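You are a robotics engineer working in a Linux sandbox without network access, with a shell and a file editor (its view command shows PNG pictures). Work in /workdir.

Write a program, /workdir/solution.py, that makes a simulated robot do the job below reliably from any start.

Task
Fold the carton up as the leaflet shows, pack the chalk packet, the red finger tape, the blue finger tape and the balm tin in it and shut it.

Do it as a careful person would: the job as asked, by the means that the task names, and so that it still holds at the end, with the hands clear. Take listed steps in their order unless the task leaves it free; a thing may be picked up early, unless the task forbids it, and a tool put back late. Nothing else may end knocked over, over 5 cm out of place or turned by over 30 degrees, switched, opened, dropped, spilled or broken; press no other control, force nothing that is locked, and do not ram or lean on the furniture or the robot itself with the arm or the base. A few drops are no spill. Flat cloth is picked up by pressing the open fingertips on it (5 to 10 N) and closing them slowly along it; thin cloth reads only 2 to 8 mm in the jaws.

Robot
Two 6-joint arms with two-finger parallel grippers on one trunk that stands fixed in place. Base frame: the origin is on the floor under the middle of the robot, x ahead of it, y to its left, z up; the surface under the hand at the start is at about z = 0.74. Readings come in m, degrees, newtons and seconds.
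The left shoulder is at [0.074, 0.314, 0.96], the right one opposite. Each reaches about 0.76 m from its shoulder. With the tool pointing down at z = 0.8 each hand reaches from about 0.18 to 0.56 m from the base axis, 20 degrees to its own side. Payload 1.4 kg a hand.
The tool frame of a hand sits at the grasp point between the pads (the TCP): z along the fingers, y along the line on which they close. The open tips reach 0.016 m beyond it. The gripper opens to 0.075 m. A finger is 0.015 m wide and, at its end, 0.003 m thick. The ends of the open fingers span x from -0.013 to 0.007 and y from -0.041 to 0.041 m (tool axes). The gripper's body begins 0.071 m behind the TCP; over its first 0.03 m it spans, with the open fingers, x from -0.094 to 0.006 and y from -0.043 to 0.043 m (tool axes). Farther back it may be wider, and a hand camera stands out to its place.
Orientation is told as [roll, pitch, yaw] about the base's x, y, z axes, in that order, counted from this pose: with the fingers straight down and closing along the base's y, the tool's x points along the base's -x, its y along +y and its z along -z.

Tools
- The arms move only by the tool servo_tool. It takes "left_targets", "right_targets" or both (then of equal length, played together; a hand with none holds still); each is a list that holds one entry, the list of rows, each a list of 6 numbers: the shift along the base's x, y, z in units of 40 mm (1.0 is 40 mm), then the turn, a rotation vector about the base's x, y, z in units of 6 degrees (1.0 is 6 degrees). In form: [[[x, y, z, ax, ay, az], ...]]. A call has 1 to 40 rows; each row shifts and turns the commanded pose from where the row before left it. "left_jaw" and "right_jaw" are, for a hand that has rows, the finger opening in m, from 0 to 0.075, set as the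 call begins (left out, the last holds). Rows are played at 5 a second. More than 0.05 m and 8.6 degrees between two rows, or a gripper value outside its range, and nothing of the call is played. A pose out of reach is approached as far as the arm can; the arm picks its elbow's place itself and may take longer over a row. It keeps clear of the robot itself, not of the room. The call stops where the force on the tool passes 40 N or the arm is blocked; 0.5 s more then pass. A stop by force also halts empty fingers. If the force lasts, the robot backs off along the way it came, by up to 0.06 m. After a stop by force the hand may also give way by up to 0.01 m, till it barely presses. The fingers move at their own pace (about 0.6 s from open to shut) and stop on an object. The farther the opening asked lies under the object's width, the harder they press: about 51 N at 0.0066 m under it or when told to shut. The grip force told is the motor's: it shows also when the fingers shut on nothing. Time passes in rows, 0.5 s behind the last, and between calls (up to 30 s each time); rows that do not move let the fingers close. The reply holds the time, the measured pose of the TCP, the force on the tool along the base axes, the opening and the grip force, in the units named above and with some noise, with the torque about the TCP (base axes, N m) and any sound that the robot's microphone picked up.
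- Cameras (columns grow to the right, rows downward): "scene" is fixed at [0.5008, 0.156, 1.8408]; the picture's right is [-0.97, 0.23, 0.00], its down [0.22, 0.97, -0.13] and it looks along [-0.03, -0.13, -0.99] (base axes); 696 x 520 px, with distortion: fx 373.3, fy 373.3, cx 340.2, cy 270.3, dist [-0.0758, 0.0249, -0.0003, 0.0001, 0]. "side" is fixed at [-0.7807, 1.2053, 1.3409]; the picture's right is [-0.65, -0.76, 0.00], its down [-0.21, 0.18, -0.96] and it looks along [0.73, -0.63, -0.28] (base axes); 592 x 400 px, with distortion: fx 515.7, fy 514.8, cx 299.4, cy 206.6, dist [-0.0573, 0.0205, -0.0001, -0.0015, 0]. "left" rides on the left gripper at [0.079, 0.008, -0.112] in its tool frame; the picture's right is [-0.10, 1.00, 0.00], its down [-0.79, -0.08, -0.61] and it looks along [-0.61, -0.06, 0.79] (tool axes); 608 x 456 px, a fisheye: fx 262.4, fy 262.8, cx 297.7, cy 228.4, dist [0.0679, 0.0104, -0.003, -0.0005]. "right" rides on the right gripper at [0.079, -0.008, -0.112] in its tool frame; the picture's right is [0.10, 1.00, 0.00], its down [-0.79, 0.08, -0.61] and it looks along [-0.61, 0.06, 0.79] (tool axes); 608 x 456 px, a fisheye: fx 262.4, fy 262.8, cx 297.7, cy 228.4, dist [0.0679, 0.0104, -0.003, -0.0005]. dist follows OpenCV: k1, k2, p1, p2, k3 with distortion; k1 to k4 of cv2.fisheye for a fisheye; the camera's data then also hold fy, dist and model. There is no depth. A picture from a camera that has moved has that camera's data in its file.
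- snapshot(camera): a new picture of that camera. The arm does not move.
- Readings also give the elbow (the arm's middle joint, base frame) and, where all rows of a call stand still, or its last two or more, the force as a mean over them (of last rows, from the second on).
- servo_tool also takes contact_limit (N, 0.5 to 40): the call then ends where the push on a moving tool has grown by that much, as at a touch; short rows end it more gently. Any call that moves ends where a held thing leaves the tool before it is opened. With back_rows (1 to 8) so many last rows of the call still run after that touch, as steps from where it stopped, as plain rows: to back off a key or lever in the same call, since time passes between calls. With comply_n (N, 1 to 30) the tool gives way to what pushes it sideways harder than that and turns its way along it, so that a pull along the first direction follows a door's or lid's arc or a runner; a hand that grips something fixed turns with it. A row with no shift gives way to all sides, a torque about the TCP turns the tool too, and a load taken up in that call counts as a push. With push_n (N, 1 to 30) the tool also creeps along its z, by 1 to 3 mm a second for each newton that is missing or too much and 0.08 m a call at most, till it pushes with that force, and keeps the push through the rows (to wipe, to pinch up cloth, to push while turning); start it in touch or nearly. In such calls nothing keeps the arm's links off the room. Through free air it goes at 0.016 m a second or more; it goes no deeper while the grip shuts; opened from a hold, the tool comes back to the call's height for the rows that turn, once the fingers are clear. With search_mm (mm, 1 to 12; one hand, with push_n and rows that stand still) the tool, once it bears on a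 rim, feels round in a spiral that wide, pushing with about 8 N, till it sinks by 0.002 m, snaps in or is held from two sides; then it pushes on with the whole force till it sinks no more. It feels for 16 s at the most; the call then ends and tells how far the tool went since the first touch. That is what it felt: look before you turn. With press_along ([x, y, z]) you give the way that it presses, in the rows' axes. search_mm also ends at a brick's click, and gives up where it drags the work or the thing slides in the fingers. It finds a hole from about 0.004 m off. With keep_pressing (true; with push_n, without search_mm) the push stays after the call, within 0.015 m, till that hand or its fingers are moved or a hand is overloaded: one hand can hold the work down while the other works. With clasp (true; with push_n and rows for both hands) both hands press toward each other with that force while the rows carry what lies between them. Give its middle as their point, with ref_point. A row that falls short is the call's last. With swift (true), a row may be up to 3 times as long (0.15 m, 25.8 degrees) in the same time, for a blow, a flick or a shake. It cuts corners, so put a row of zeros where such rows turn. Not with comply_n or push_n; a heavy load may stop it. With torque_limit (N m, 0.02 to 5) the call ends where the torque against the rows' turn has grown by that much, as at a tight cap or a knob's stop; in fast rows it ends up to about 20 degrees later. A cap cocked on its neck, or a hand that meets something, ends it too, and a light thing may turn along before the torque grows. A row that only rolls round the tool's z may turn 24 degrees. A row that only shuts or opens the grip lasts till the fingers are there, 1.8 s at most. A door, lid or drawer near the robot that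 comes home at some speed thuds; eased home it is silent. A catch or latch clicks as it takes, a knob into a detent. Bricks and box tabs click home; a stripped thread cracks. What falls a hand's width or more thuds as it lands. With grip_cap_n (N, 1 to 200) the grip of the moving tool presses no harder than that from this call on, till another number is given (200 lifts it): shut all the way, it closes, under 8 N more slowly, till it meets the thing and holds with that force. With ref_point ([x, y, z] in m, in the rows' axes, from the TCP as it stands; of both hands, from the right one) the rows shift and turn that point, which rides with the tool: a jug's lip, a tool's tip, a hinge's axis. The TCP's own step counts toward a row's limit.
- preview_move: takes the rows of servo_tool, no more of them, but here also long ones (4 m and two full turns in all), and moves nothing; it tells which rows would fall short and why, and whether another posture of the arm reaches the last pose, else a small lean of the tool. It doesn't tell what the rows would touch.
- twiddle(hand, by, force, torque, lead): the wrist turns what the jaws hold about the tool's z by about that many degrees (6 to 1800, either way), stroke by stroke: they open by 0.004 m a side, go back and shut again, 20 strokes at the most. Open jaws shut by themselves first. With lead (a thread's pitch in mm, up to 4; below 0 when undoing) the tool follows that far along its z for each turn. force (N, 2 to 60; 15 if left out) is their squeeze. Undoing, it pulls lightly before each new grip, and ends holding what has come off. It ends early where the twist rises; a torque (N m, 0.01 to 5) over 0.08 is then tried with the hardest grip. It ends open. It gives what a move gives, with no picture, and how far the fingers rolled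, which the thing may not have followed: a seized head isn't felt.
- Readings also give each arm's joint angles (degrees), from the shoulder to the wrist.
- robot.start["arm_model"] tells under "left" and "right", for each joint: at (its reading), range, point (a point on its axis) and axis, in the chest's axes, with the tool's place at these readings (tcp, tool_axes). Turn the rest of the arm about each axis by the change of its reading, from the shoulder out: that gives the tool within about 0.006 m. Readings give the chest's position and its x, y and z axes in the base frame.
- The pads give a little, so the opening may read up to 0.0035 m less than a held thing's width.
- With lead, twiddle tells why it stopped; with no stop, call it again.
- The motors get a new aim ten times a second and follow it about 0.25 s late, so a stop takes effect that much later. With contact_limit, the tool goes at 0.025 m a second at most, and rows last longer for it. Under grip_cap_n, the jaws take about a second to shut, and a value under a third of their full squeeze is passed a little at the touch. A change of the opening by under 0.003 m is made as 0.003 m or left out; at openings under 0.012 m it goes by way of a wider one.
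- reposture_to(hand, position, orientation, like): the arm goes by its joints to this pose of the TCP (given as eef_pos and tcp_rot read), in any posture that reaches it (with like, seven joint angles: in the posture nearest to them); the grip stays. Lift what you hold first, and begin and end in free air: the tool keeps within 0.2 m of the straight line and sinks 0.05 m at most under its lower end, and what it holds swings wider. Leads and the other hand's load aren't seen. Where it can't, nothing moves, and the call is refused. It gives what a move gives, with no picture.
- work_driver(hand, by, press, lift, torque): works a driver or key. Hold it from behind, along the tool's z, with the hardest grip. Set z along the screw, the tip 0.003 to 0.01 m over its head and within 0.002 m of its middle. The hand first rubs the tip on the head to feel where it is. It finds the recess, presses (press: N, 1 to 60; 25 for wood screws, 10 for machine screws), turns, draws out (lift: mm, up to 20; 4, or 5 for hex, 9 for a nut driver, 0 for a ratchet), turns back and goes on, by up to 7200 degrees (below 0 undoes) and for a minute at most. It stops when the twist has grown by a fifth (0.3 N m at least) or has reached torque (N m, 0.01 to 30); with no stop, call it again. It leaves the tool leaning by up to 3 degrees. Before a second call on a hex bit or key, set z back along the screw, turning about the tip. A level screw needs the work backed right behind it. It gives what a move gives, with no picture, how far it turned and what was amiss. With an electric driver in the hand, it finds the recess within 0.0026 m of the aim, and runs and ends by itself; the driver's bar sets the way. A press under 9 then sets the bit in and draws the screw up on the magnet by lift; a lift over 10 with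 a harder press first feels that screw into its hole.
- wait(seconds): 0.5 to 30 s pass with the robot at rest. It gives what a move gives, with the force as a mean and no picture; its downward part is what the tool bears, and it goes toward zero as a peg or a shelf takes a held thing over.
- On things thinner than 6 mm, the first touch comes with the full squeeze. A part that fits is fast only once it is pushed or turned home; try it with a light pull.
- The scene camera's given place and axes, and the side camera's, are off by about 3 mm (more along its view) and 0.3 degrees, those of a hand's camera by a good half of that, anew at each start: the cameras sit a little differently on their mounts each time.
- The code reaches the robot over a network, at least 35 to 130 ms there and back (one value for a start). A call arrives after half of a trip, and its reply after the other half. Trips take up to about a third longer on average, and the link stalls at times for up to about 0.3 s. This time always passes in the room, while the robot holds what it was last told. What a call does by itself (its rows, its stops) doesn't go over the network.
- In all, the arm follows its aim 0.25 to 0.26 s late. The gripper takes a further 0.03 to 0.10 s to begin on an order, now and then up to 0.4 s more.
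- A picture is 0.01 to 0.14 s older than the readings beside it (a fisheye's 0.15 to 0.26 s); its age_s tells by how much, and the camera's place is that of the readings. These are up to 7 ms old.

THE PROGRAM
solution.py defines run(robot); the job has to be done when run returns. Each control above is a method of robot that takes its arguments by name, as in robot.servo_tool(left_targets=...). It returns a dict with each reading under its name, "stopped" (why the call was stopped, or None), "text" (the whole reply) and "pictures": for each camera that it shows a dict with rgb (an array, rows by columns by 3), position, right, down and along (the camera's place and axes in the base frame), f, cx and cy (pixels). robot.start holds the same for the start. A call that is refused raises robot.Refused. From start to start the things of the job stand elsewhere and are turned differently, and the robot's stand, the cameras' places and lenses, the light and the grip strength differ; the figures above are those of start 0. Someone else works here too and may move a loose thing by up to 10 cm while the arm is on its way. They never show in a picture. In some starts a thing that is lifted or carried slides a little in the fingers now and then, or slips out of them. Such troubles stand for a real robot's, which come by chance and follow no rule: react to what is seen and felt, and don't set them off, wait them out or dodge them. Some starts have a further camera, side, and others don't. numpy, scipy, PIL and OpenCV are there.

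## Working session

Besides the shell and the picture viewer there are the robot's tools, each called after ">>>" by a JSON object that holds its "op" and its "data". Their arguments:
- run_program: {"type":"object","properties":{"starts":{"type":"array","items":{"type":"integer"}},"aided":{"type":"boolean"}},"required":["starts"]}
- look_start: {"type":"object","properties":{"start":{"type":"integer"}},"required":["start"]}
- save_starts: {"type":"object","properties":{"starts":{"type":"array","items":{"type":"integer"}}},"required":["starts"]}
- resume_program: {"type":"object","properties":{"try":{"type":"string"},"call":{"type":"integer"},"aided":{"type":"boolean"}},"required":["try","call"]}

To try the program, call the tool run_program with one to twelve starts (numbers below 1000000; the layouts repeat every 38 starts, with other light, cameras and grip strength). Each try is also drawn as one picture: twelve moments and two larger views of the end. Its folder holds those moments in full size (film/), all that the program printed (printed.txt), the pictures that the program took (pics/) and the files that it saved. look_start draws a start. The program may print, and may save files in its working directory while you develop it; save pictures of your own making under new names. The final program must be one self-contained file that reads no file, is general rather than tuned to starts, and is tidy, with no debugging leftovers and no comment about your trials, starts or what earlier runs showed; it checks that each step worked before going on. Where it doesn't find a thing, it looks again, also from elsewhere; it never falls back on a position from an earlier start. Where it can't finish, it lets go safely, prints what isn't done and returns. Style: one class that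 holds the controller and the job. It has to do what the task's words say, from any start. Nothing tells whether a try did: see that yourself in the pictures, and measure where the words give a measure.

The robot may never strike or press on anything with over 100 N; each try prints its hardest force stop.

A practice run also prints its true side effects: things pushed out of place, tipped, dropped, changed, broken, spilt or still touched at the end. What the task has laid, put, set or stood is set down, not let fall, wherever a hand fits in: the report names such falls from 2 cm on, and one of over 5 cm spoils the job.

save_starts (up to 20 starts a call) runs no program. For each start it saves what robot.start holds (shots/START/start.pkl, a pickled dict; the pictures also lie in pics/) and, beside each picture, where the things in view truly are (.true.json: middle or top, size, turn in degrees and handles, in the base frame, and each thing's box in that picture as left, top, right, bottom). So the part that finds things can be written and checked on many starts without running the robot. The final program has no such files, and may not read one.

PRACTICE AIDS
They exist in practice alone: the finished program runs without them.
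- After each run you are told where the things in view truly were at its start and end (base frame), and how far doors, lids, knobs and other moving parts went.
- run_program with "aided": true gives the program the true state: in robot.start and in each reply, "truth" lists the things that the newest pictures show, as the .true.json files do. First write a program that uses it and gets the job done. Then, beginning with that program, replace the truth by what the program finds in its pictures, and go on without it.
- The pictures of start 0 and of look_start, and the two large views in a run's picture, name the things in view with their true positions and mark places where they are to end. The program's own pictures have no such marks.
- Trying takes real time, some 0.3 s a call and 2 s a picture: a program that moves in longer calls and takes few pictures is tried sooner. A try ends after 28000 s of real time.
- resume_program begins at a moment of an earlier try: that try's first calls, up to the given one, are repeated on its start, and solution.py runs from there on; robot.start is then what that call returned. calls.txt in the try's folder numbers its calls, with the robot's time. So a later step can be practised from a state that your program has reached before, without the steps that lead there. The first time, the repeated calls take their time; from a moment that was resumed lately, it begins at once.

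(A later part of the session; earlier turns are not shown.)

View /workdir/m1.png

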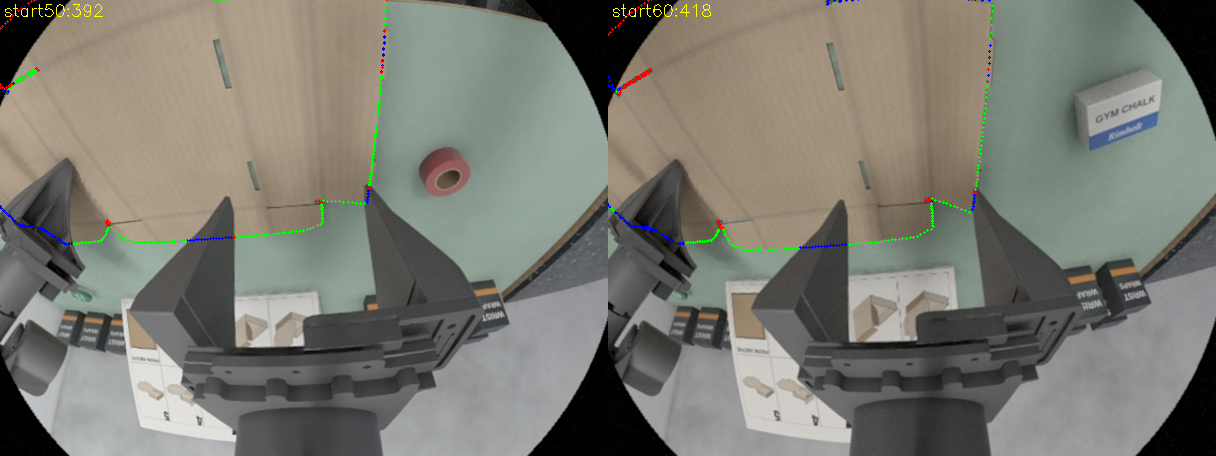

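```bash
cd /workdir && cat x_extra.py | head -30 && wc -l src/*.py && cat src/f_fold.py
```

```text
def _x(c):
    n=c.near; far=SIDE_NAMES[-n]
    def two(part,hand,crease,look,prep=lambda:None,bent=None,k=1):
        for a in range(k):
            try:
                prep(); ang=c.folds[part]
                c.start_fold(hand,crease(),ang,a); look({part:(0,60)})
            except Fault as f: c.log('F',f); c.recover(); look({part:(0,60)})
            if c.folds[part]>=20: break
    c.withdraw(c.back)
    two(f'{far} side',c.front,lambda:c.crease(f'{far} side',(0,-.023),c.outward(c.front)),lambda u:c.look_at_side(-n,u))
    two('inner wall',c.front,lambda:Crease(c.at(0.028*n,-0.134,CARD/2),-c.lidward,0.05,c.robotward),lambda u:c.look(c.front,(0,-.12),c.robotward,u),lambda:c.hold(c.back,(0,.108,CARD),30,24),k=2)
    c.withdraw(c.front)
    two(f'{far} wing',c.back,lambda:c.crease(f'{far} wing',(0,.22),c.lidward),lambda u:c.look(c.back,(-.05*n,.27),c.lidward,u,22))
    two('flap',c.back,lambda:c.crease('flap',(0,0),c.robotward),lambda u:c.look(c.back,(.05*n,.3),c.robotward,u))
_f=_flat; _flat=lambda c:_f(c)+[('x',lambda:_x(c))]
  129 src/a_head.py
  280 src/a_shape.py
   54 src/b_class.py
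  277 src/c_arm.py
  217 src/d_see.py
  164 src/e_about.py
  403 src/f_fold.py
  216 src/g_pack.py
   85 src/h_shut.py
 1825 total
    # ------------------------------------------------------------------ folding

    def crease(self, part, shift, camera):
        """The crease of a part whose parent lies flat, `shift` (x, y) along from its middle."""
        panel = PANELS[part]
        return Crease(self.at(*(panel.outward * panel.crease)[:2] + shift, CARD / 2),
                      about(UP, self.place[2]) @ panel.outward, panel.width, camera)

    def start_fold(self, hand, crease, angle, attempt):
        """Bend flat card up: the inner finger, the heel, holds it down behind the crease; the outer one, the claw,
        takes its edge; and the hand rolls."""
        def heel(opening):
            return finger(level, -crease.out, opening + 0.002)

        def claw():
            return self.place_of(hand, finger(level, crease.out, self.width(hand))) @ crease.out

        def rolled(roll, force, share=1, closing=0):
            turn, opening = about(axis, roll) @ level, self.width(hand) - closing
            return Way(foot + turn @ (heel(opening * share) - heel(opening)), turn, force, heel(opening * share))

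        def plan(lean):
            turn = slant(crease.camera, lean, crease.out, -2.7)
            return [Way(foot, about(axis, roll) @ turn, press, finger(turn, -crease.out, JAW)) for roll in (-2.5, 12, 24, 37)]

        axis, press = np.cross(crease.out, UP), -26 * UP - 4 * crease.out
        foot = crease.at - crease.out * (JAW - crease.width * cos(angle) - 0.007) + CARD / 2 * UP
        if foot[0] < self.edge + 0.03:
            raise OutOfReach(hand, self.edge + 0.038 - foot[0])
        level = about(axis, 2.5) @ self.choose(hand, map(plan, (0, 12, 22, 28)))[0].turn
        self.travel(hand, Way(foot + 0.009 * UP, about(axis, -2) @ level, spot=heel(JAW)), JAW)
        askew = np.degrees(between(self.chain(hand, self.joints(hand))[1], self.pose(hand)[1])) @ axis
        touch, idle = np.interp(-askew, [4, 7], [25, 16]), self.now[hand + "_torque"] @ axis
        self.move({hand: [rolled(-2, -6 * UP, 0), rolled(0, -touch * UP, 0.2)]}, step=0.004, degrees=0.5)
        for part in np.linspace(0, 1, 10)[:-1]:
            share = (idle - self.now[hand + "_torque"] @ axis) / (touch * JAW / 2)
            self.log('    share', round(share, 2), 'askew', round(askew, 1), 'idle', round(idle, 2))
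            if share > (0.5, 0.7, 0.25)[attempt % 3]:
                break
            self.move({hand: rolled(4 * (part + 1 / 9), -touch * UP, 0.2 + 0.8 * (part + 1 / 9))})
        for opening in 0.068, 0.063, 0.058:
            before = claw()
            self.grip(hand, opening, cap=200, rows=2)
            self.log('    heel', *[round(1e3 * (self.place_of(hand, finger(level, s * crease.out, self.width(hand))) - crease.at) @ k, 1) for s in (-1, 1) for k in (crease.out, UP)], 'w', round(self.width(hand) * 1e3, 1), 'g', self.now[hand + '_gripper_force'], 'F', self.push(hand).round(), 'T', round(self.now[hand + "_torque"] @ axis, 2))
            if before - claw() < 0.0025 or self.now[hand + "_gripper_force"] > 10:
                break
        foot = np.r_[self.place_of(hand, heel(self.width(hand)))[:2], TABLE + CARD]
        ways = [rolled(4 * share, press, 0.2 + 0.8 * share) for share in np.linspace(part, 1, 7)[1:]]
        self.move({hand: ways + [rolled(20, press, 1, 0.005), rolled(37, press, 1, 0.012)]},
                  degrees=2, jaws={hand: 0.035}, cap=12 + attempt % 4)
        self.log('    end', *[round(1e3 * (self.place_of(hand, finger(level, s * crease.out, self.width(hand))) - crease.at) @ k, 1) for s in (-1, 1) for k in (crease.out, UP)], 'w', round(self.width(hand) * 1e3, 1), 'g', self.now[hand + '_gripper_force'], 'F', self.push(hand).round(), 'T', round(self.now[hand + "_torque"] @ axis, 2))
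        self.move({hand: rolled(37, -5 * UP)}, jaws={hand: JAW}, cap=200)
        self.move({hand: [raised(rolled(37, 0 * UP), TABLE + 0.007), raised(rolled(15, 0 * UP), TABLE + 0.063)]})

    def swing(self, hand, crease, start, end, press=0, seconds=0, tilts=(7, 1, -5), leans=(15, 25), opening=JAW):
        """Push started card over its crease with the outer finger's pad, and press it there for a while."""
        def contact(angle, tilt=0):
            inset = min(np.interp(angle, [60, 110], [0.010, 0.012]), crease.width * sin(min(angle, 90)) - 0.002)
            if angle < 86 - tilt:
                return crease.at + rising(out, angle) * crease.width - inset * (UP + out * sin(tilt))
            return crease.at + rising(out, angle) * (crease.width - inset) - rising(out, angle + 90) * CARD / 2

        def plan(tilt, lean):
            turn = slant(crease.camera, lean, -out, tilt)
            spot = finger(turn, out, opening) + 0.002 * X
            return [Way(contact(start, tilt) + out * 0.012, turn, spot=spot)] + [
                Way(contact(angle, tilt), turn, -rising(out, angle) * 5 * ramp(angle, 75, 35), spot) for angle in angles]

        out, last = crease.out, end - 15 * (press > 0)
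        angles = np.linspace(start, last, 2 + int((last - start) / 16))
        first, touch, *ways = self.choose(hand, (plan(tilt, lean) for tilt in tilts for lean in leans))
        self.travel(hand, first, opening)
        self.move({hand: touch}, step=0.01)
        self.lead(hand, [(way, rising(out, angle + 90)) for way, angle in zip(ways, angles[1:])],
                  0.21 / crease.width * ramp(start, 95, 45), 8 if press else 12)
        if press:
            self.move({hand: first._replace(at=contact(end), force=unit(rising(out, end + 90) - UP) * press)}, step=0.004)
        if seconds:
            self.call("wait", seconds=seconds)
        back = [crease.at + rising(out, angle) * (crease.width - 0.008) - rising(out, angle + 90) * CARD
                for angle in np.arange(end, 85, -12)]
        self.move({hand: [first._replace(at=at) for at in back + [crease.at + out * 0.012 + UP * 0.08]]}, step=0.015)

    def fold_sides(self):
        self.fold_side(-self.near)
        self.bring(max(self.bench[0], self.edge + 0.114))
        self.fold_side(self.near)

    def fold_side(self, sign):
        """Card springs back, so a side is folded well past upright, harder each time, till it stays."""
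        hand, name = self.front, SIDE_NAMES[sign]
        side, press, unsure = f"{name} side", 12 if sign == self.near else 14.5, {}

        def act(attempt):
            nonlocal press
            crease, angle = self.crease(side, (0, -0.023), self.outward(hand)), self.folds[side]
            if angle < 17:
                unsure[side] = 0, angle + 40
                self.withdraw(self.back)
                self.start_fold(hand, crease, angle, attempt)
                return
            press = min(20, press + np.clip(0.6 * (89 - angle), 1, 3) * (angle > 70))
            unsure.update({side: (10, 110), f"{name} front ear": (-50, 10), f"{name} back ear": (-50, 10)})
            self.hold(self.back, (0, 0.065, CARD), 30, 22)
            self.swing(hand, crease, min(angle, 75), 150, press, 15)

        self.fold(f"the {side} does not stay up", lambda: self.look_at_side(sign, unsure),
                  lambda: self.folds[side] > 86.5, act, 12)

    def look_at_side(self, sign, unsure):
        self.look(self.front, (0.04 * sign, -0.11), self.outward(self.front), unsure, 28)

    def fold_ears(self):
        self.bring_back()
        for hand in self.back, self.front:
            self.withdraw(self.other(hand))
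            for sign in self.near, -self.near:
                self.fold_ear(hand, sign)
        for sign in -self.near, self.near:
            self.right_side(sign)

    def right_side(self, sign):
        """A side that has sagged would hold its ears up in the way of the inner wall."""
        side, tries = f"{SIDE_NAMES[sign]} side", 0

        def act(_):
            nonlocal tries
            tries += 1
            self.hold(self.back, (0, 0.108, CARD), 30, 24)
            self.swing(self.front, self.crease(side, (0, -0.01), self.outward(self.front)), 72, 93 + 4 * tries)

        self.fold(f"the {side} sags", lambda: self.look_at_side(sign, {side: (66, 100)}),
                  lambda: self.folds[side] > 87.5 - 2 * tries, act, 6)

    def fold_ear(self, hand, sign):
        back = hand == self.back
        ear = f"{SIDE_NAMES[sign]} {'back' if back else 'front'} ear"
        end, gap = 1 if back else -1, 0.014

        def act(_):
            nonlocal gap
            self.hold(self.other(hand), *(((0, -0.05, CARD), 30, 15) if back else ((0, 0.108, CARD), 30, 24)))
            corner = self.at(sign * 0.0965, end * 0.078)
            axes = self.outward(hand), -sign * self.near * self.robotward
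            if self.folds[ear] < 30:
                self.start_ear(hand, corner, *axes, self.folds[ear])
            else:
                gap = max(0.007, gap - 0.004 * (self.folds[ear] > 65))
                self.squeeze_ear(hand, corner, *axes, min(self.folds[ear], 60), gap)

        self.fold(f"the {ear} does not stay in",
                  lambda: self.look(hand, (0.04 * sign, 0.11 * end), self.outward(hand), {ear: (-50, 120)}),
                  lambda: self.folds[ear] > 81, act, 8)

    def start_ear(self, hand, corner, ahead, inward, start):
        """Push an ear, which stands `ahead` from its corner, round to the inside with the outer finger's pad."""
        def plan(yaw, lean, tilt):
            ways = []
            for angle in np.r_[start - 17, start - 3, np.linspace(start + 5, 85, 10), 60, 30]:
                twist = np.interp(angle, [0, 50], [0, yaw])
                across = inward * cos(angle) - ahead * sin(angle)
                facing = inward * cos(twist) - ahead * sin(twist)
                turn = slant(ahead * cos(twist) + inward * sin(twist), lean, facing, tilt)
                ways.append(Way(corner + (ahead * cos(angle) + inward * sin(angle)) * 0.047
                                - across * np.interp(angle - twist, [0, 60], [0.0015, 0.007])
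                                + UP * np.interp(angle, [0, 60], [0.012, 0.02]),
                                turn, across * 2 * (1 < len(ways) < 12), finger(turn, -facing, 0.06)))
            return ways + [raised(ways[-1], TABLE + 0.065)]

        self.grip(hand, 0.06, cap=200, rows=3)
        ways = self.choose(hand, (plan(yaw, *tilts) for yaw in (35, 20, 5) for tilts in ((20, 8), (28, 8), (28, 3))))
        self.travel(hand, ways[0])
        self.move({hand: ways[1:12]}, step=0.012)
        self.move({hand: ways[12:]}, step=0.012)

    def squeeze_ear(self, hand, corner, ahead, inward, start, gap):
        """Draw an ear on round with the inner finger, and squeeze it toward its side till `gap` is left.

        The finger rises on the way, which keeps the ear's lower corner from digging in.
        """
        def plan(yaw, lean, tilt):
            ways = []
            for angle, opening in zip(angles, [0.055] * 5 + [0.05, 0.044, 0.034, gap]):
                twist = np.interp(angle, [40, 105], [yaw, 0])
                across = inward * cos(angle) - ahead * sin(angle)
                turn = slant(ahead * cos(twist) + inward * sin(twist), lean, X, tilt)
                ways.append(Way(corner - inward * 0.001 + (ahead * cos(angle) + inward * sin(angle)) * 0.041
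                                - across * 0.006 + UP * np.interp(angle, [start, 100], [0.015, 0.028]), turn,
                                across * np.interp(angle, [start, 70, 100, 130], [0, 1.5, 1.5, 0]),
                                finger(turn, inward, opening + 0.004)))
            return ways

        angles = [start - 25, start, 65, 80, 100, 115, 130, 145, 180 - np.degrees(np.arcsin((gap - 0.006) / 0.041))]
        self.grip(hand, 0.055, cap=200, rows=3)
        ways = self.choose(hand, (plan(yaw, *tilts) for yaw in (30, 15, 0)
                                  for tilts in ((20, 0), (28, 0), (20, -6), (28, 6), (28, 12))))
        self.travel(hand, ways[0])
        self.move({hand: ways[1:5]}, step=0.012)
        self.move({hand: ways[5:7]}, step=0.008, jaws={hand: 0.044})
        self.move({hand: ways[7:]}, step=0.008, jaws={hand: gap})
        self.move({hand: raised(ways[-1], TABLE + 0.067)}, step=0.008, jaws={hand: gap + 0.012})

    def fold_front(self):
        """The inner wall is started first, so that a finger gets under it and it leads the roll."""
        hand, clicks, unsure, pressed = self.front, self.clicks, {}, False

        def bent(*parts):
            return sum(self.folds[part] for part in parts)

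        def look():
            if self.clicks > clicks:
                unsure.clear()
                self.folds.update({"front wall": 90, "wall top": 88, "inner wall": 92})
            self.look(hand, (0, -0.12), self.robotward, unsure)

        def act(attempt):
            nonlocal pressed
            pressed = bent("front wall") > 80 and not pressed       # only the rolled-in inner wall keeps it so upright
            if pressed:
                self.press_wall_top()
            elif bent("front wall") < 20 and bent("wall top", "inner wall") < 18:
                unsure["inner wall"] = 0, 50
                self.hold(self.back, (0, 0.108, CARD), 30, 24)
                crease = Crease(self.at(0.028 * self.near, -0.134, CARD / 2), -self.lidward, 0.05, self.robotward)
                self.start_fold(hand, crease, bent("wall top", "inner wall"), attempt)
            else:
                flat = bent("front wall") < 20
                unsure.update({"front wall": (0, 100), "inner wall": (0, bent("inner wall") + 12 if flat else 120)})
                self.hold(self.back, (0.01 * self.near, 0.01, CARD), 18, 22)
                if flat:
                    self.lift_front()
                    self.folds["front wall"] = 45
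                else:
                    self.roll_front()
                    self.folds.update({"front wall": 90, "wall top": 70, "inner wall": 105})

        self.fold("the inner wall's tabs do not click in", look, lambda: pressed and self.clicks > clicks, act, 18)

    def lift_front(self):
        """Get a finger under the inner wall's raised edge and push the front wall up past upright."""
        hand, out = self.front, -self.lidward
        bends = np.cumsum([self.folds[part] for part in ("front wall", "wall top", "inner wall")])
        widths = np.array([PANELS[part].width for part in ("front wall", "wall top", "inner wall")])
        length = widths @ (cos(bends) - sin(bends)) + 0.0045
        turn = slant(self.robotward, 0, -out, 45)
        spot = finger(turn, out, JAW)
        self.travel(hand, Way(self.at(0, -0.0935 - widths @ cos(bends), 0.005), turn, spot=spot), JAW)
        self.move({hand: Way(self.at(0, -0.0815 - length, 0.005), turn, -out * 2, spot)}, step=0.01)
        self.move({hand: [Way(self.at(0, -0.0815) + rising(out, angle) * np.interp(angle, [4, 30, 100], [length, 0.072, 0.07]),
                              turn, rising(out, angle + 90) * 3.5 * min(1, angle / 20)
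                              - rising(out, angle) * 2 * ramp(angle, 60, 30), spot)
                          for angle in np.linspace(8, 105, 16)]}, step=0.01)
        self.move({hand: [Way(self.at(0, y, z), turn, spot=spot) for y, z in ((-0.11, 0.07), (-0.15, 0.075), (-0.17, 0.12))]})

    def roll_front(self):
        """Roll the inner wall over the ears with the inner finger, close to its crease, and squeeze it upright."""
        hand, inward = self.front, self.lidward

        def way(y, z, opening, force=0 * UP, tilt=25):
            turn = slant(self.robotward, 0, inward, tilt)
            return Way(self.at(0, y, z), turn, force, finger(turn, inward, opening + 0.002))

        def rolling(bend, wall, opening, force):
            top = np.clip(bend - 33, 0, 90)
            return way(-0.0815 - 0.0492 * cos(wall) + 0.0067 * sin(top) + 0.013 * sin(bend) - 0.002 * cos(bend),
                       0.0015 + 0.0492 * sin(wall) + 0.0067 * cos(top) + 0.013 * cos(bend) + 0.002 * sin(bend),
                       opening, force)

        if self.folds["wall top"] + self.folds["inner wall"] < 50:
            opening, push = 0.045, 0
            self.travel(hand, way(-0.15, 0.068, opening), opening)
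            self.move({hand: [way(-0.12, 0.068, opening), rolling(20, 90, opening, rising(inward, -10) * 4)]}, step=0.01)
            for bend, force in (45, 11), (65, 13):
                self.move({hand: rolling(bend, 90, opening, rising(inward, -bend) * force)}, step=0.005)
        else:       # card that is bent already would slide from under the inner finger, so the outer one raises the wall
            self.travel(hand, way(-0.15, 0.064, 0.037, tilt=45), 0.037)
            self.lead(hand, [(way(y, 0.064, 0.037, tilt=45), inward) for y in (-0.1, -0.08, -0.066, -0.056)], 1, 6, slack=0.003)
            opening, push = 0.028, 3
        for more in 0, 3, 6, 9:
            pressing = rolling(82, 88, opening, (push + more) * inward - (14 + more) * UP)
            self.move({hand: pressing}, step=0.005, jaws={hand: opening})
            if self.place_of(hand, pressing.spot)[2] < TABLE + 0.051:
                break
        else:
            self.rise(hand, TABLE + 0.1)
            raise Fault("the inner wall does not go over the ears")
        self.move({hand: rolling(90, 88, 0.026, -14 * UP)}, step=0.005, jaws={hand: 0.026})
        for z, tilt in (0.044, 22), (0.036, 15), (0.026, 8):
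            self.move({hand: way(-0.083 + 0.026 * cos(tilt), z, 0.026, -13 * UP, tilt)}, step=0.005)
        for z, opening in (0.02, 0.016), (0.016, 0.009):
            self.move({hand: Way(self.at(0, -0.078, z), slant(self.robotward), -8 * UP)}, step=0.006, jaws={hand: opening})
        self.grip(hand, 0.009, rows=4)
        self.move({hand: Way(self.at(0, -0.078, 0.012), slant(self.robotward))})
        for opening in 0.03, 0.06:
            self.grip(hand, opening, rows=4)
        self.rise(hand, TABLE + 0.1)

    def press_wall_top(self):
        """Press the rolled wall down over each of its tabs, so that they click into the base."""
        hand, turn = self.front, slant(self.outward(self.front))
        self.withdraw(self.back)
        for x in -0.04, 0.04:
            self.travel(hand, Way(self.at(x, -0.078, 0.06), turn), 0)
            for force in 7, 16, 26:
                self.move({hand: Way(self.at(x, -0.078, 0.053), turn, -force * UP)})

    def crease_lid(self):
        """The wings and the flap need the table behind the lid, so they are creased while it lies flat."""
        for sign in -self.near, self.near:
            self.crease_wing(sign)
        self.bring_back()
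        self.crease_flap()

    def crease_wing(self, sign):
        hand, wing, unsure = self.back, f"{SIDE_NAMES[sign]} wing", {}

        def act(attempt):
            angle = self.folds[wing]
            if angle < 17:
                unsure[wing] = 0, angle + 45
                self.withdraw(self.front)
                self.start_fold(hand, self.crease(wing, (0, 0.22), self.lidward), angle, attempt)
            else:
                unsure[wing] = 10, 110
                self.hold(self.front, (0, 0.16, CARD), 30, 22)
                self.swing(hand, self.crease(wing, (0, 0.245), self.lidward), min(angle, 75), 168, 14, 10 * (angle > 70))

        self.fold(f"the lid's {wing} does not stay up", lambda: self.look(hand, (0.05 * sign, 0.27), self.lidward, unsure, 22),
                  lambda: self.folds[wing] > 88.5, act, 10)

    def crease_flap(self):
        """The flap is left short of square: its spring against the front wall is what keeps the lid shut."""
        hand, end, unsure = self.back, 112, {}

        def act(attempt):
            nonlocal end
            crease, angle = self.crease("flap", (0, 0), self.robotward), self.folds["flap"]
            if angle < 17:
                unsure["flap"] = 0, angle + 40
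                self.withdraw(self.front)
                self.start_fold(hand, crease, angle, attempt)
            else:
                unsure["flap"] = 10, 90
                end = min(140, end + (56 - angle) / 0.6 * (angle > 38))
                self.hold(self.front, (0, 0.195, CARD), 30, 22)
                self.swing(hand, crease, angle, end, tilts=[35], leans=(0, 12), opening=0.04)

        self.fold("the flap does not stay up", lambda: self.look(hand, (0.05 * self.near, 0.3), self.robotward, unsure),
                  lambda: self.folds["flap"] > 49, act, 10)

    def fold_back(self):
        unsure = {}

        def act(_):
            self.hold(self.front, (0, -0.01, CARD), 20, 22)
            if self.folds["back wall"] < 10:
                unsure["back wall"] = 0, 30
                self.lift_lid()
            else:
                unsure["back wall"] = 6, 60
                self.push_back_wall()

        turn = slant(self.robotward, 0, -self.lidward, 20)
        self.persist("the back wall does not come up",
                     lambda: self.peer(self.back, Way(self.at(0.07 * self.near, 0.3, 0.17), turn), unsure),
                     lambda: self.folds["back wall"] > 28, act, 6)

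    def lift_lid(self):
        """Lift the lid by its near wing, so that it stays high enough for a finger to get under it."""
        hand, lidward, turn = self.back, self.lidward, slant(self.lidward)

        def way(angle, force=0):
            at = self.at(0.09 * self.near, 0.0815, CARD / 2) + rising(lidward, angle) * 0.12 + rising(lidward, angle + 90) * 0.018
            return Way(at, turn, force * (rising(lidward, angle + 90) * 2.5 + rising(lidward, angle) * 2))

        self.travel(hand, way(self.folds["back wall"]), 0.04)
        self.grip(hand, 0, cap=10)
        self.move({hand: [way(angle, 1) for angle in np.arange(8, 61, 8.5)]}, step=0.01)
        self.move({hand: [way(angle) for angle in (50, 40, 30)]}, step=0.01)
        self.grip(hand, 0.04, cap=200)
        self.move({hand: Way(way(30).at + 0.07 * UP - 0.03 * lidward, turn)})

    def on_lid(self, wall, lid, distance):
        """A point of the lid's outside and the way to push there, with the back wall and the lid at these angles."""
        inward = rising(self.lidward, wall + lid + 90)
        return (self.at(0, 0.0815, CARD / 2) + rising(self.lidward, wall) * 0.049
                + rising(self.lidward, wall + lid) * distance - inward * 0.002), inward

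    def push_back_wall(self):
        """Push the lid up from below till the back wall stands, and hold it so till the crease has set."""
        hand, lidward = self.back, self.lidward
        turn = slant(self.robotward, 0, -lidward, 45)
        spot = finger(turn, lidward, JAW)
        under = self.on_lid(self.folds["back wall"], self.folds["lid"], 0.153)[0]
        under[2] = max(TABLE + 0.006, under[2] - 0.028)
        self.travel(hand, Way(under + lidward * 0.04, turn, spot=spot), JAW)
        self.move({hand: Way(under - lidward * 0.018, turn, spot=spot)}, step=0.015)
        steps = [self.on_lid(angle, 5, 0.128) for angle in (*range(15, 86, 10), 93)]
        self.lead(hand, [(Way(at, turn, spot=spot), inward) for at, inward in steps], 1.5, 5)
        self.call("wait", seconds=15)
        self.move({hand: [Way(self.on_lid(angle, 0, 0.128)[0], turn, spot=spot) for angle in range(80, 29, -10)]}, step=0.01)
        self.move({hand: Way(self.at(0, 0.32, 0.1), turn, spot=spot)})
        self.folds["back wall"] = 42
```

```bash
cd /workdir && cat src/a_head.py src/b_class.py src/e_about.py
```

```text
"""Folds a flat mailer carton, packs four small things into it and shuts it."""
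import re
from collections import namedtuple
from itertools import product
from types import SimpleNamespace

import cv2
import numpy as np
from scipy.optimize import least_squares
from scipy.spatial.transform import Rotation

HANDS = {"left": 1, "right": -1}       # and the sign of y on their side
X, Y, UP = np.eye(3)
DEGREE = np.pi / 180
TABLE = 0.74
TABLE_MIDDLE = np.array([0.5, 0.05])   # of the part that is searched
TABLE_GRID = np.stack(np.meshgrid(np.arange(0.1, 1, 0.005), np.arange(-0.75, 0.75, 0.005), TABLE,
                                  indexing="ij"), -1)[:, :, 0]
HOME = np.array([0.29, 0.34, 0.88])    # where the left hand waits; the right one opposite
TIP = np.array([0, 0, 0.016])          # the fingertips, in the tool frame
JAW = 0.075                            # the widest opening
DOWN = np.diag([-1.0, 1.0, -1.0])      # the tool's axes at roll = pitch = yaw = 0

# The arms: which of the told joints move, and how these give way.
JOINTS = [0, 1, 3, 4, 5, 6]
STIFFNESS = np.array([80.0, 80, 80, 10, 10, 10])               # N m / rad
FRICTION = np.radians([0.33, 1.15, 0.95, 0.9, 0.75, 0.62])       # lag behind the command
FLEX = np.radians([0.12, 0.08, 0.15, 0.55, 0.55, 0.55])        # unread bend per N m
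TRUE_POSTURE = np.radians([0, 35, 85, 60, 90, 0])              # where the read TCP is right, whatever the joints' zeros
STRAIGHT_ELBOW = np.radians(18)                                # the arm shakes when it is straighter
GRIPPER_CORNERS = np.array([[-0.044, 0.075, -0.09], [-0.044, -0.075, -0.09], [0.1, 0, -0.12]])
HULL = np.array([[x, y * sign, z] for sign in (1, -1) for x, y, z in (
    (0, 0.041, 0.016), (-0.094, 0.043, -0.071), (-0.044, 0.062, -0.09), (0.1, 0.018, -0.12), (-0.044, 0.04, -0.24))])
CHEST_FRONT, CHEST_MARGIN = 0.15, 0.01
LINK_MASS = np.array([1.3, 1.0, 0.45, 0.4, 0.7])
# Likely size of an arm's errors: joint zeros, sag, shift and tilt against the scene camera, link lengths, camera mount.
ARM_ERROR = np.r_[np.radians([0.8, 0.8, 0.8, 3, 2, 3]), np.radians([0.1, 0.2, 0.5, 0.5]), [0.007, 0.007, 0.004],
                  np.radians([0.4] * 2), [0.006] * 2, [0.0015] * 3]

SIGHTS = 24                            # views from which these are learnt
UNEXPLAINED = np.repeat([0.0008, 0.2 * DEGREE], 3)             # what is left of them in a view
FAIR_FIT = 0.46                        # the least share of the carton's rims that a view must bear out

# A point of a path: the tool's `spot` is `at` a place, the tool has the axes `turn`
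# and pushes there with `force`.
Way = namedtuple("Way", "at turn force spot", defaults=(np.zeros(3), TIP))


class Fault(Exception):
    """A step did not go as planned."""


class Stopped(Fault):
    """The robot has stopped a move."""


class OutOfReach(Fault):
    """The work would have to lie farther ahead by `shift`, or nearer if that is negative."""

    def __init__(self, hand, shift):
        super().__init__(f"the work is too {'near' if shift > 0 else 'far'} for the {hand} hand")
        self.shift = shift


def sin(degrees):
    return np.sin(np.radians(degrees))


def cos(degrees):
    return np.cos(np.radians(degrees))


def unit(vector):
    return np.asarray(vector, float) / np.linalg.norm(vector)


def wrap(degrees):
    return (degrees + 180) % 360 - 180


def spin(vector):
    """The rotation matrix of a rotation vector."""
    return Rotation.from_rotvec(vector).as_matrix()


def about(axis, degrees):
    return spin(unit(axis) * np.radians(degrees))


def between(a, b):
    """The rotation vector that turns the axes a into the axes b."""
    return Rotation.from_matrix(b @ a.T).as_rotvec()


def square(matrix):
    """The nearest rotation matrix."""
    u, _, v = np.linalg.svd(matrix)
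    return u @ v


def slant(camera, lean=0, way=X, tilt=0):
    """Tool axes with the camera on a given side and the fingers down.

    The fingers then swing toward `way` by `tilt`, and away from the camera's side by `lean`.
    """
    z = unit(way * sin(tilt) - UP * cos(tilt))
    x = unit(camera - z * (z @ camera))
    return about(np.cross(UP, camera), lean) @ np.stack([x, np.cross(z, x), z], 1)


def finger(turn, side, opening):
    """In the tool frame, the tip of the finger that lies toward `side`."""
    return TIP + Y * np.sign(turn[:, 1] @ side) * opening / 2


def hull(way):
    """The outermost points of the hand."""
    return way.at + (HULL - way.spot) @ way.turn.T


def raised(way, level):
    """The way, without its push, lifted till no part of the hand is under the level."""
    return Way(way.at + UP * max(0, level - hull(way)[:, 2].min()), way.turn, spot=way.spot)


def rising(out, angle):
    """The direction of card that lay along `out` and is folded up by the angle."""
    return out * cos(angle) + UP * sin(angle)

class CartonPacker:
    """The controller and the job."""

    def __init__(self, robot):
        self.robot, self.now = robot, robot.start
        self.arms = {hand: self.make_arm(hand) for hand in HANDS}
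        self.lost = set()                       # hands whose commanded pose the robot has changed by itself
        self.clicks = 0
        self.table_colour = {camera: table_colour(develop(robot.start["pictures"][camera])) for camera in ("scene", *HANDS)}
        self.edge = self.wall = -np.inf         # x of the table's near edge, y of the wall on the right
        self.leaflet = np.zeros((0, 3))         # the part of the table that it covers
        self.foot = np.inf                      # the least x of that part
        self.place = None                       # of the carton: x, y, heading
        self.folds = dict.fromkeys(PARTS, 0.0)
        self.items = {}                         # name: place
        for hand in HANDS:
            self.arms[hand].bias = self.chain(hand, TRUE_POSTURE)[2][:3]
            self.take_over(hand)

    def steps(self):
        return [("finding the carton and the things", self.get_bearings),
                ("making room", self.make_room),
                ("folding the sides up", self.fold_sides),
                ("folding the ears in", self.fold_ears),
                ("folding the front wall up and rolling it in", self.fold_front),
                ("creasing the lid's wings and flap", self.crease_lid),
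                ("folding the back wall up", self.fold_back),
                ("packing", self.pack),
                ("shutting the lid", self.shut)]

    def work(self):
        """Do the steps in order, and leave the hands clear whatever comes of them."""
        steps = self.steps()
        for number, (_, step) in enumerate(steps):
            try:
                step()
            except Exception as trouble:
                print(f"Gave up: {trouble}. Not done:", "; ".join(name for name, _ in steps[number:]))
                break
        self.recover()

    def persist(self, failure, look, done, act, tries=4):
        """Look, and act till a look shows that it is done; `act` gets the number of its try."""
        for attempt in range(tries + 1):
            try:
                look()
                if done():
                    return
                if attempt < tries:
                    act(attempt)
            except Fault as fault:
                print("Trying again:", fault)
                self.recover()
        raise Fault(failure)
    # ------------------------------------------------------------------ getting about the carton

    def at(self, x, y, z=0.0):
        """A point given in the carton's frame."""
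        return np.r_[self.place[:2], TABLE] + about(UP, self.place[2]) @ [x, y, z]

    @property
    def lidward(self):
        return about(UP, self.place[2]) @ Y

    @property
    def robotward(self):
        return about(UP, self.place[2]) @ X * self.near

    def outward(self, hand):
        """From the carton toward the end that the hand works at."""
        return self.lidward if hand == self.back else -self.lidward

    def other(self, hand):
        return self.front if hand == self.back else self.back

    def clearance(self, start, end):
        """The level at which a hand passes over all that stands near the line between two points."""
        turns, shifts = panel_frames(self.place, self.folds)
        owner = RIMS[:, 6].astype(int)
        points = np.einsum("nij,nj->ni", turns[owner], RIMS[:, :3]) + shifts[owner] - start * [1, 1, 0]
        run = (end - start)[:2]
        nearest = np.clip(points[:, :2] @ run / max(run @ run, 1e-9), 0, 1)[:, None] * run
        return points[np.linalg.norm(points[:, :2] - nearest, axis=1) < 0.11, 2].max(initial=TABLE + 0.025) + 0.025

    def homeward(self, hand, point):
        return unit(np.r_[self.arms[hand].points[0, :2] - point[:2], 0])

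    def lifted(self, hand, way, level):
        """The way raised to the level; the fingers swing outward where the arm would not reach so high."""
        above, axis = raised(way, level), np.cross(UP, self.homeward(hand, way.at))
        for lean in range(8, 49, 8):
            q = self.posture(hand, above)
            if above.at[2] == way.at[2] or q is not None and self.elbow(hand, q) > np.radians(27):
                break
            above = raised(way._replace(turn=about(axis, lean) @ way.turn), level)
        return above

    def rise(self, hand, level):
        """Stop pushing, and lift the hand to the level."""
        here = self.aim(hand, self.arms[hand].spot)
        if here.force.any() or hull(here)[:, 2].min() < level - 0.004:
            self.move({hand: [raised(here, 0), self.lifted(hand, here, level)]})

    def travel(self, hand, way, jaw=None):
        """Go over the top of everything to a point of a path, and come down on it."""
        level = self.clearance(self.aim(hand).at, way.at)
        self.rise(hand, level)
        if hand in self.lost:
            self.find_command(hand)
        above = self.lifted(hand, way, level)
        self.move({hand: above}, step=0.03, degrees=7, **({} if jaw is None else dict(jaws={hand: jaw}, cap=200)))
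        if above.at[2] > way.at[2] or way.force.any():
            self.move({hand: way}, step=0.012)

    def withdraw(self, hand):
        home = HOME * [1, HANDS[hand], 1]
        if np.linalg.norm((self.aim(hand).at - home)[:2]) > 0.01:
            self.travel(hand, Way(home, DOWN))

    def recover(self):
        """Let go of the card and get both hands up and out of each other's way, from wherever they are."""
        for hand in sorted(HANDS, key=lambda hand: self.arms[hand].post is not None):
            try:
                if hand in self.lost:
                    self.take_over(hand)
                if 0.002 < self.width(hand) < JAW - 0.005:
                    self.grip(hand, JAW, cap=200)
                self.rise(hand, TABLE + 0.13)
                if hand in self.lost:
                    self.find_command(hand)
                if self.place is not None:
                    self.withdraw(hand)
            except Fault as fault:
                print(f"The {hand} hand could not draw back:", fault)

    def hold(self, hand, spot, tilt, force, inward=0):
        """Hold the carton down at a spot of its frame, with shut fingers that slant in from the hand's end."""
        if self.arms[hand].post != spot:
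            turns = (slant(self.robotward, lean, -self.outward(hand), tilt) for lean in (0, 10, 20))
            way, = self.choose(hand, ([Way(self.at(*spot), turn, -force * UP - inward * self.outward(hand))]
                                      for turn in turns), elbow=30)
            self.travel(hand, Way(way.at + 0.006 * UP, way.turn), 0)
            self.move({hand: way}, step=0.004)
            self.arms[hand].post = spot

    def peer(self, hand, way, unsure):
        """Look at the carton from a pose, or from nearer home if that is out of reach, and note what has changed."""
        homeward, level = self.homeward(hand, way.at), hull(way)[:, 2].min()
        askew = np.arctan2(np.cross(way.turn[:, 0], homeward)[2], way.turn[:, 0] @ homeward)
        ways = (raised(Way(way.at + homeward * short,
                           about(np.cross(UP, homeward), 250 * short) @ spin(UP * askew * share) @ way.turn), level)
                for short, share in ((0, 0), (0.015, 0), (-0.02, 0), (0.03, 0.15), (0.06, 0.4), (0.1, 0.8), (0.14, 1)))
        self.travel(hand, self.choose(hand, ([way] for way in ways))[0], JAW)
        view = self.view(hand)
        self.note(view, unsure)
        return view

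    def look(self, hand, spot, camera, unsure, lean=15):
        """Look at a spot of the carton's frame from a side."""
        point = self.at(*spot)
        self.peer(hand, raised(Way(point, slant(camera, lean)), max(TABLE + 0.09, self.clearance(point, point))), unsure)

    def fold(self, failure, look, done, act, tries):
        """Persist in a fold; slide the carton where it has strayed, or where the work is out of reach."""
        def act_or_slide(attempt):
            ahead = np.clip(self.place[0], self.first_bench[0], self.bench[0] + 0.05)
            if (abs(np.r_[self.place[:2] - [ahead, self.bench[1]], wrap(self.place[2] - self.bench[2])]) > [0.04, 0.035, 9]).any():
                return self.bring(ahead)
            try:
                act(attempt)
            except OutOfReach as trouble:
                self.recover()
                self.bring(max(self.place[0] + trouble.shift, self.edge + 0.04))

        self.persist(failure, look, done, act_or_slide, tries)

    def bring_back(self):
        if self.place[0] > self.bench[0] + 0.02:
            self.bring(self.bench[0])

    def bring(self, ahead):
        """Slide the carton, under a fingertip of each hand, till it lies square at the bench and so far ahead."""
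        def miss():
            return np.r_[goal[:2] - self.place[:2], wrap(goal[2] - self.place[2])]

        def there():
            return (abs(miss()) < np.multiply([0.006, 0.012, 2.5], 1 + max(0, drags - 2) / 2)).all()

        def drag(attempt):
            nonlocal drags
            shift = miss() * 0.6 ** (attempt - drags)       # a shorter drag after one that could not be made
            places = [self.place + shift * part for part in np.linspace(0, 1, 2 + int(abs(shift[2]) / 8))]
            paths = {}
            for hand, y in (self.front, -0.06), (self.back, 0.19):
                x = self.near * np.clip((self.at(0, y)[0] - ahead) * 0.6, -0.06, min(0.06, ahead - self.edge - 0.025))
                points = [np.r_[place[:2], TABLE] + about(UP, place[2]) @ [x, y, CARD] for place in places]
                pull = unit(points[-1] - points[0]) * 5.5
                paths[hand] = self.choose(hand, (
                    [Way(point, slant(-X, lean), pull - 12 * UP) for point, lean in zip(points, np.linspace(*leans, len(points)))]
                    for leans in sorted(product((0, 12, 24), repeat=2), key=sum)))
            drags += 1
            for hand, ways in paths.items():
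                self.travel(hand, Way(ways[0].at + 0.003 * UP, ways[0].turn), 0)
            self.move({hand: ways[0]._replace(force=-12 * UP) for hand, ways in paths.items()}, step=0.004)
            starts = {hand: self.place_of(hand) - ways[0].at for hand, ways in paths.items()}
            self.move(paths, step=0.008)
            for _ in range(3):
                lags = {hand: (ways[-1].at + starts[hand] - self.place_of(hand)) * [1, 1, 0] for hand, ways in paths.items()}
                if max(map(np.linalg.norm, lags.values())) > 0.004:
                    self.move({hand: ways[-1]._replace(force=self.arms[hand].force + 170 * lags[hand].clip(-0.015, 0.015))
                               for hand, ways in paths.items()})
            ends = {hand: Way(np.r_[self.place_of(hand)[:2], TABLE + CARD], ways[-1].turn) for hand, ways in paths.items()}
            self.move({hand: [way._replace(force=-12 * UP), way, raised(way, TABLE + 0.08)] for hand, way in ends.items()})
            self.place = self.place + 0.9 * shift

        goal, drags = np.r_[ahead, self.bench[1:]], 0
        self.persist("the carton does not slide into place",
                     lambda: self.look(self.front, (0, -0.06), self.outward(self.front), {}), there, drag, 10)
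```

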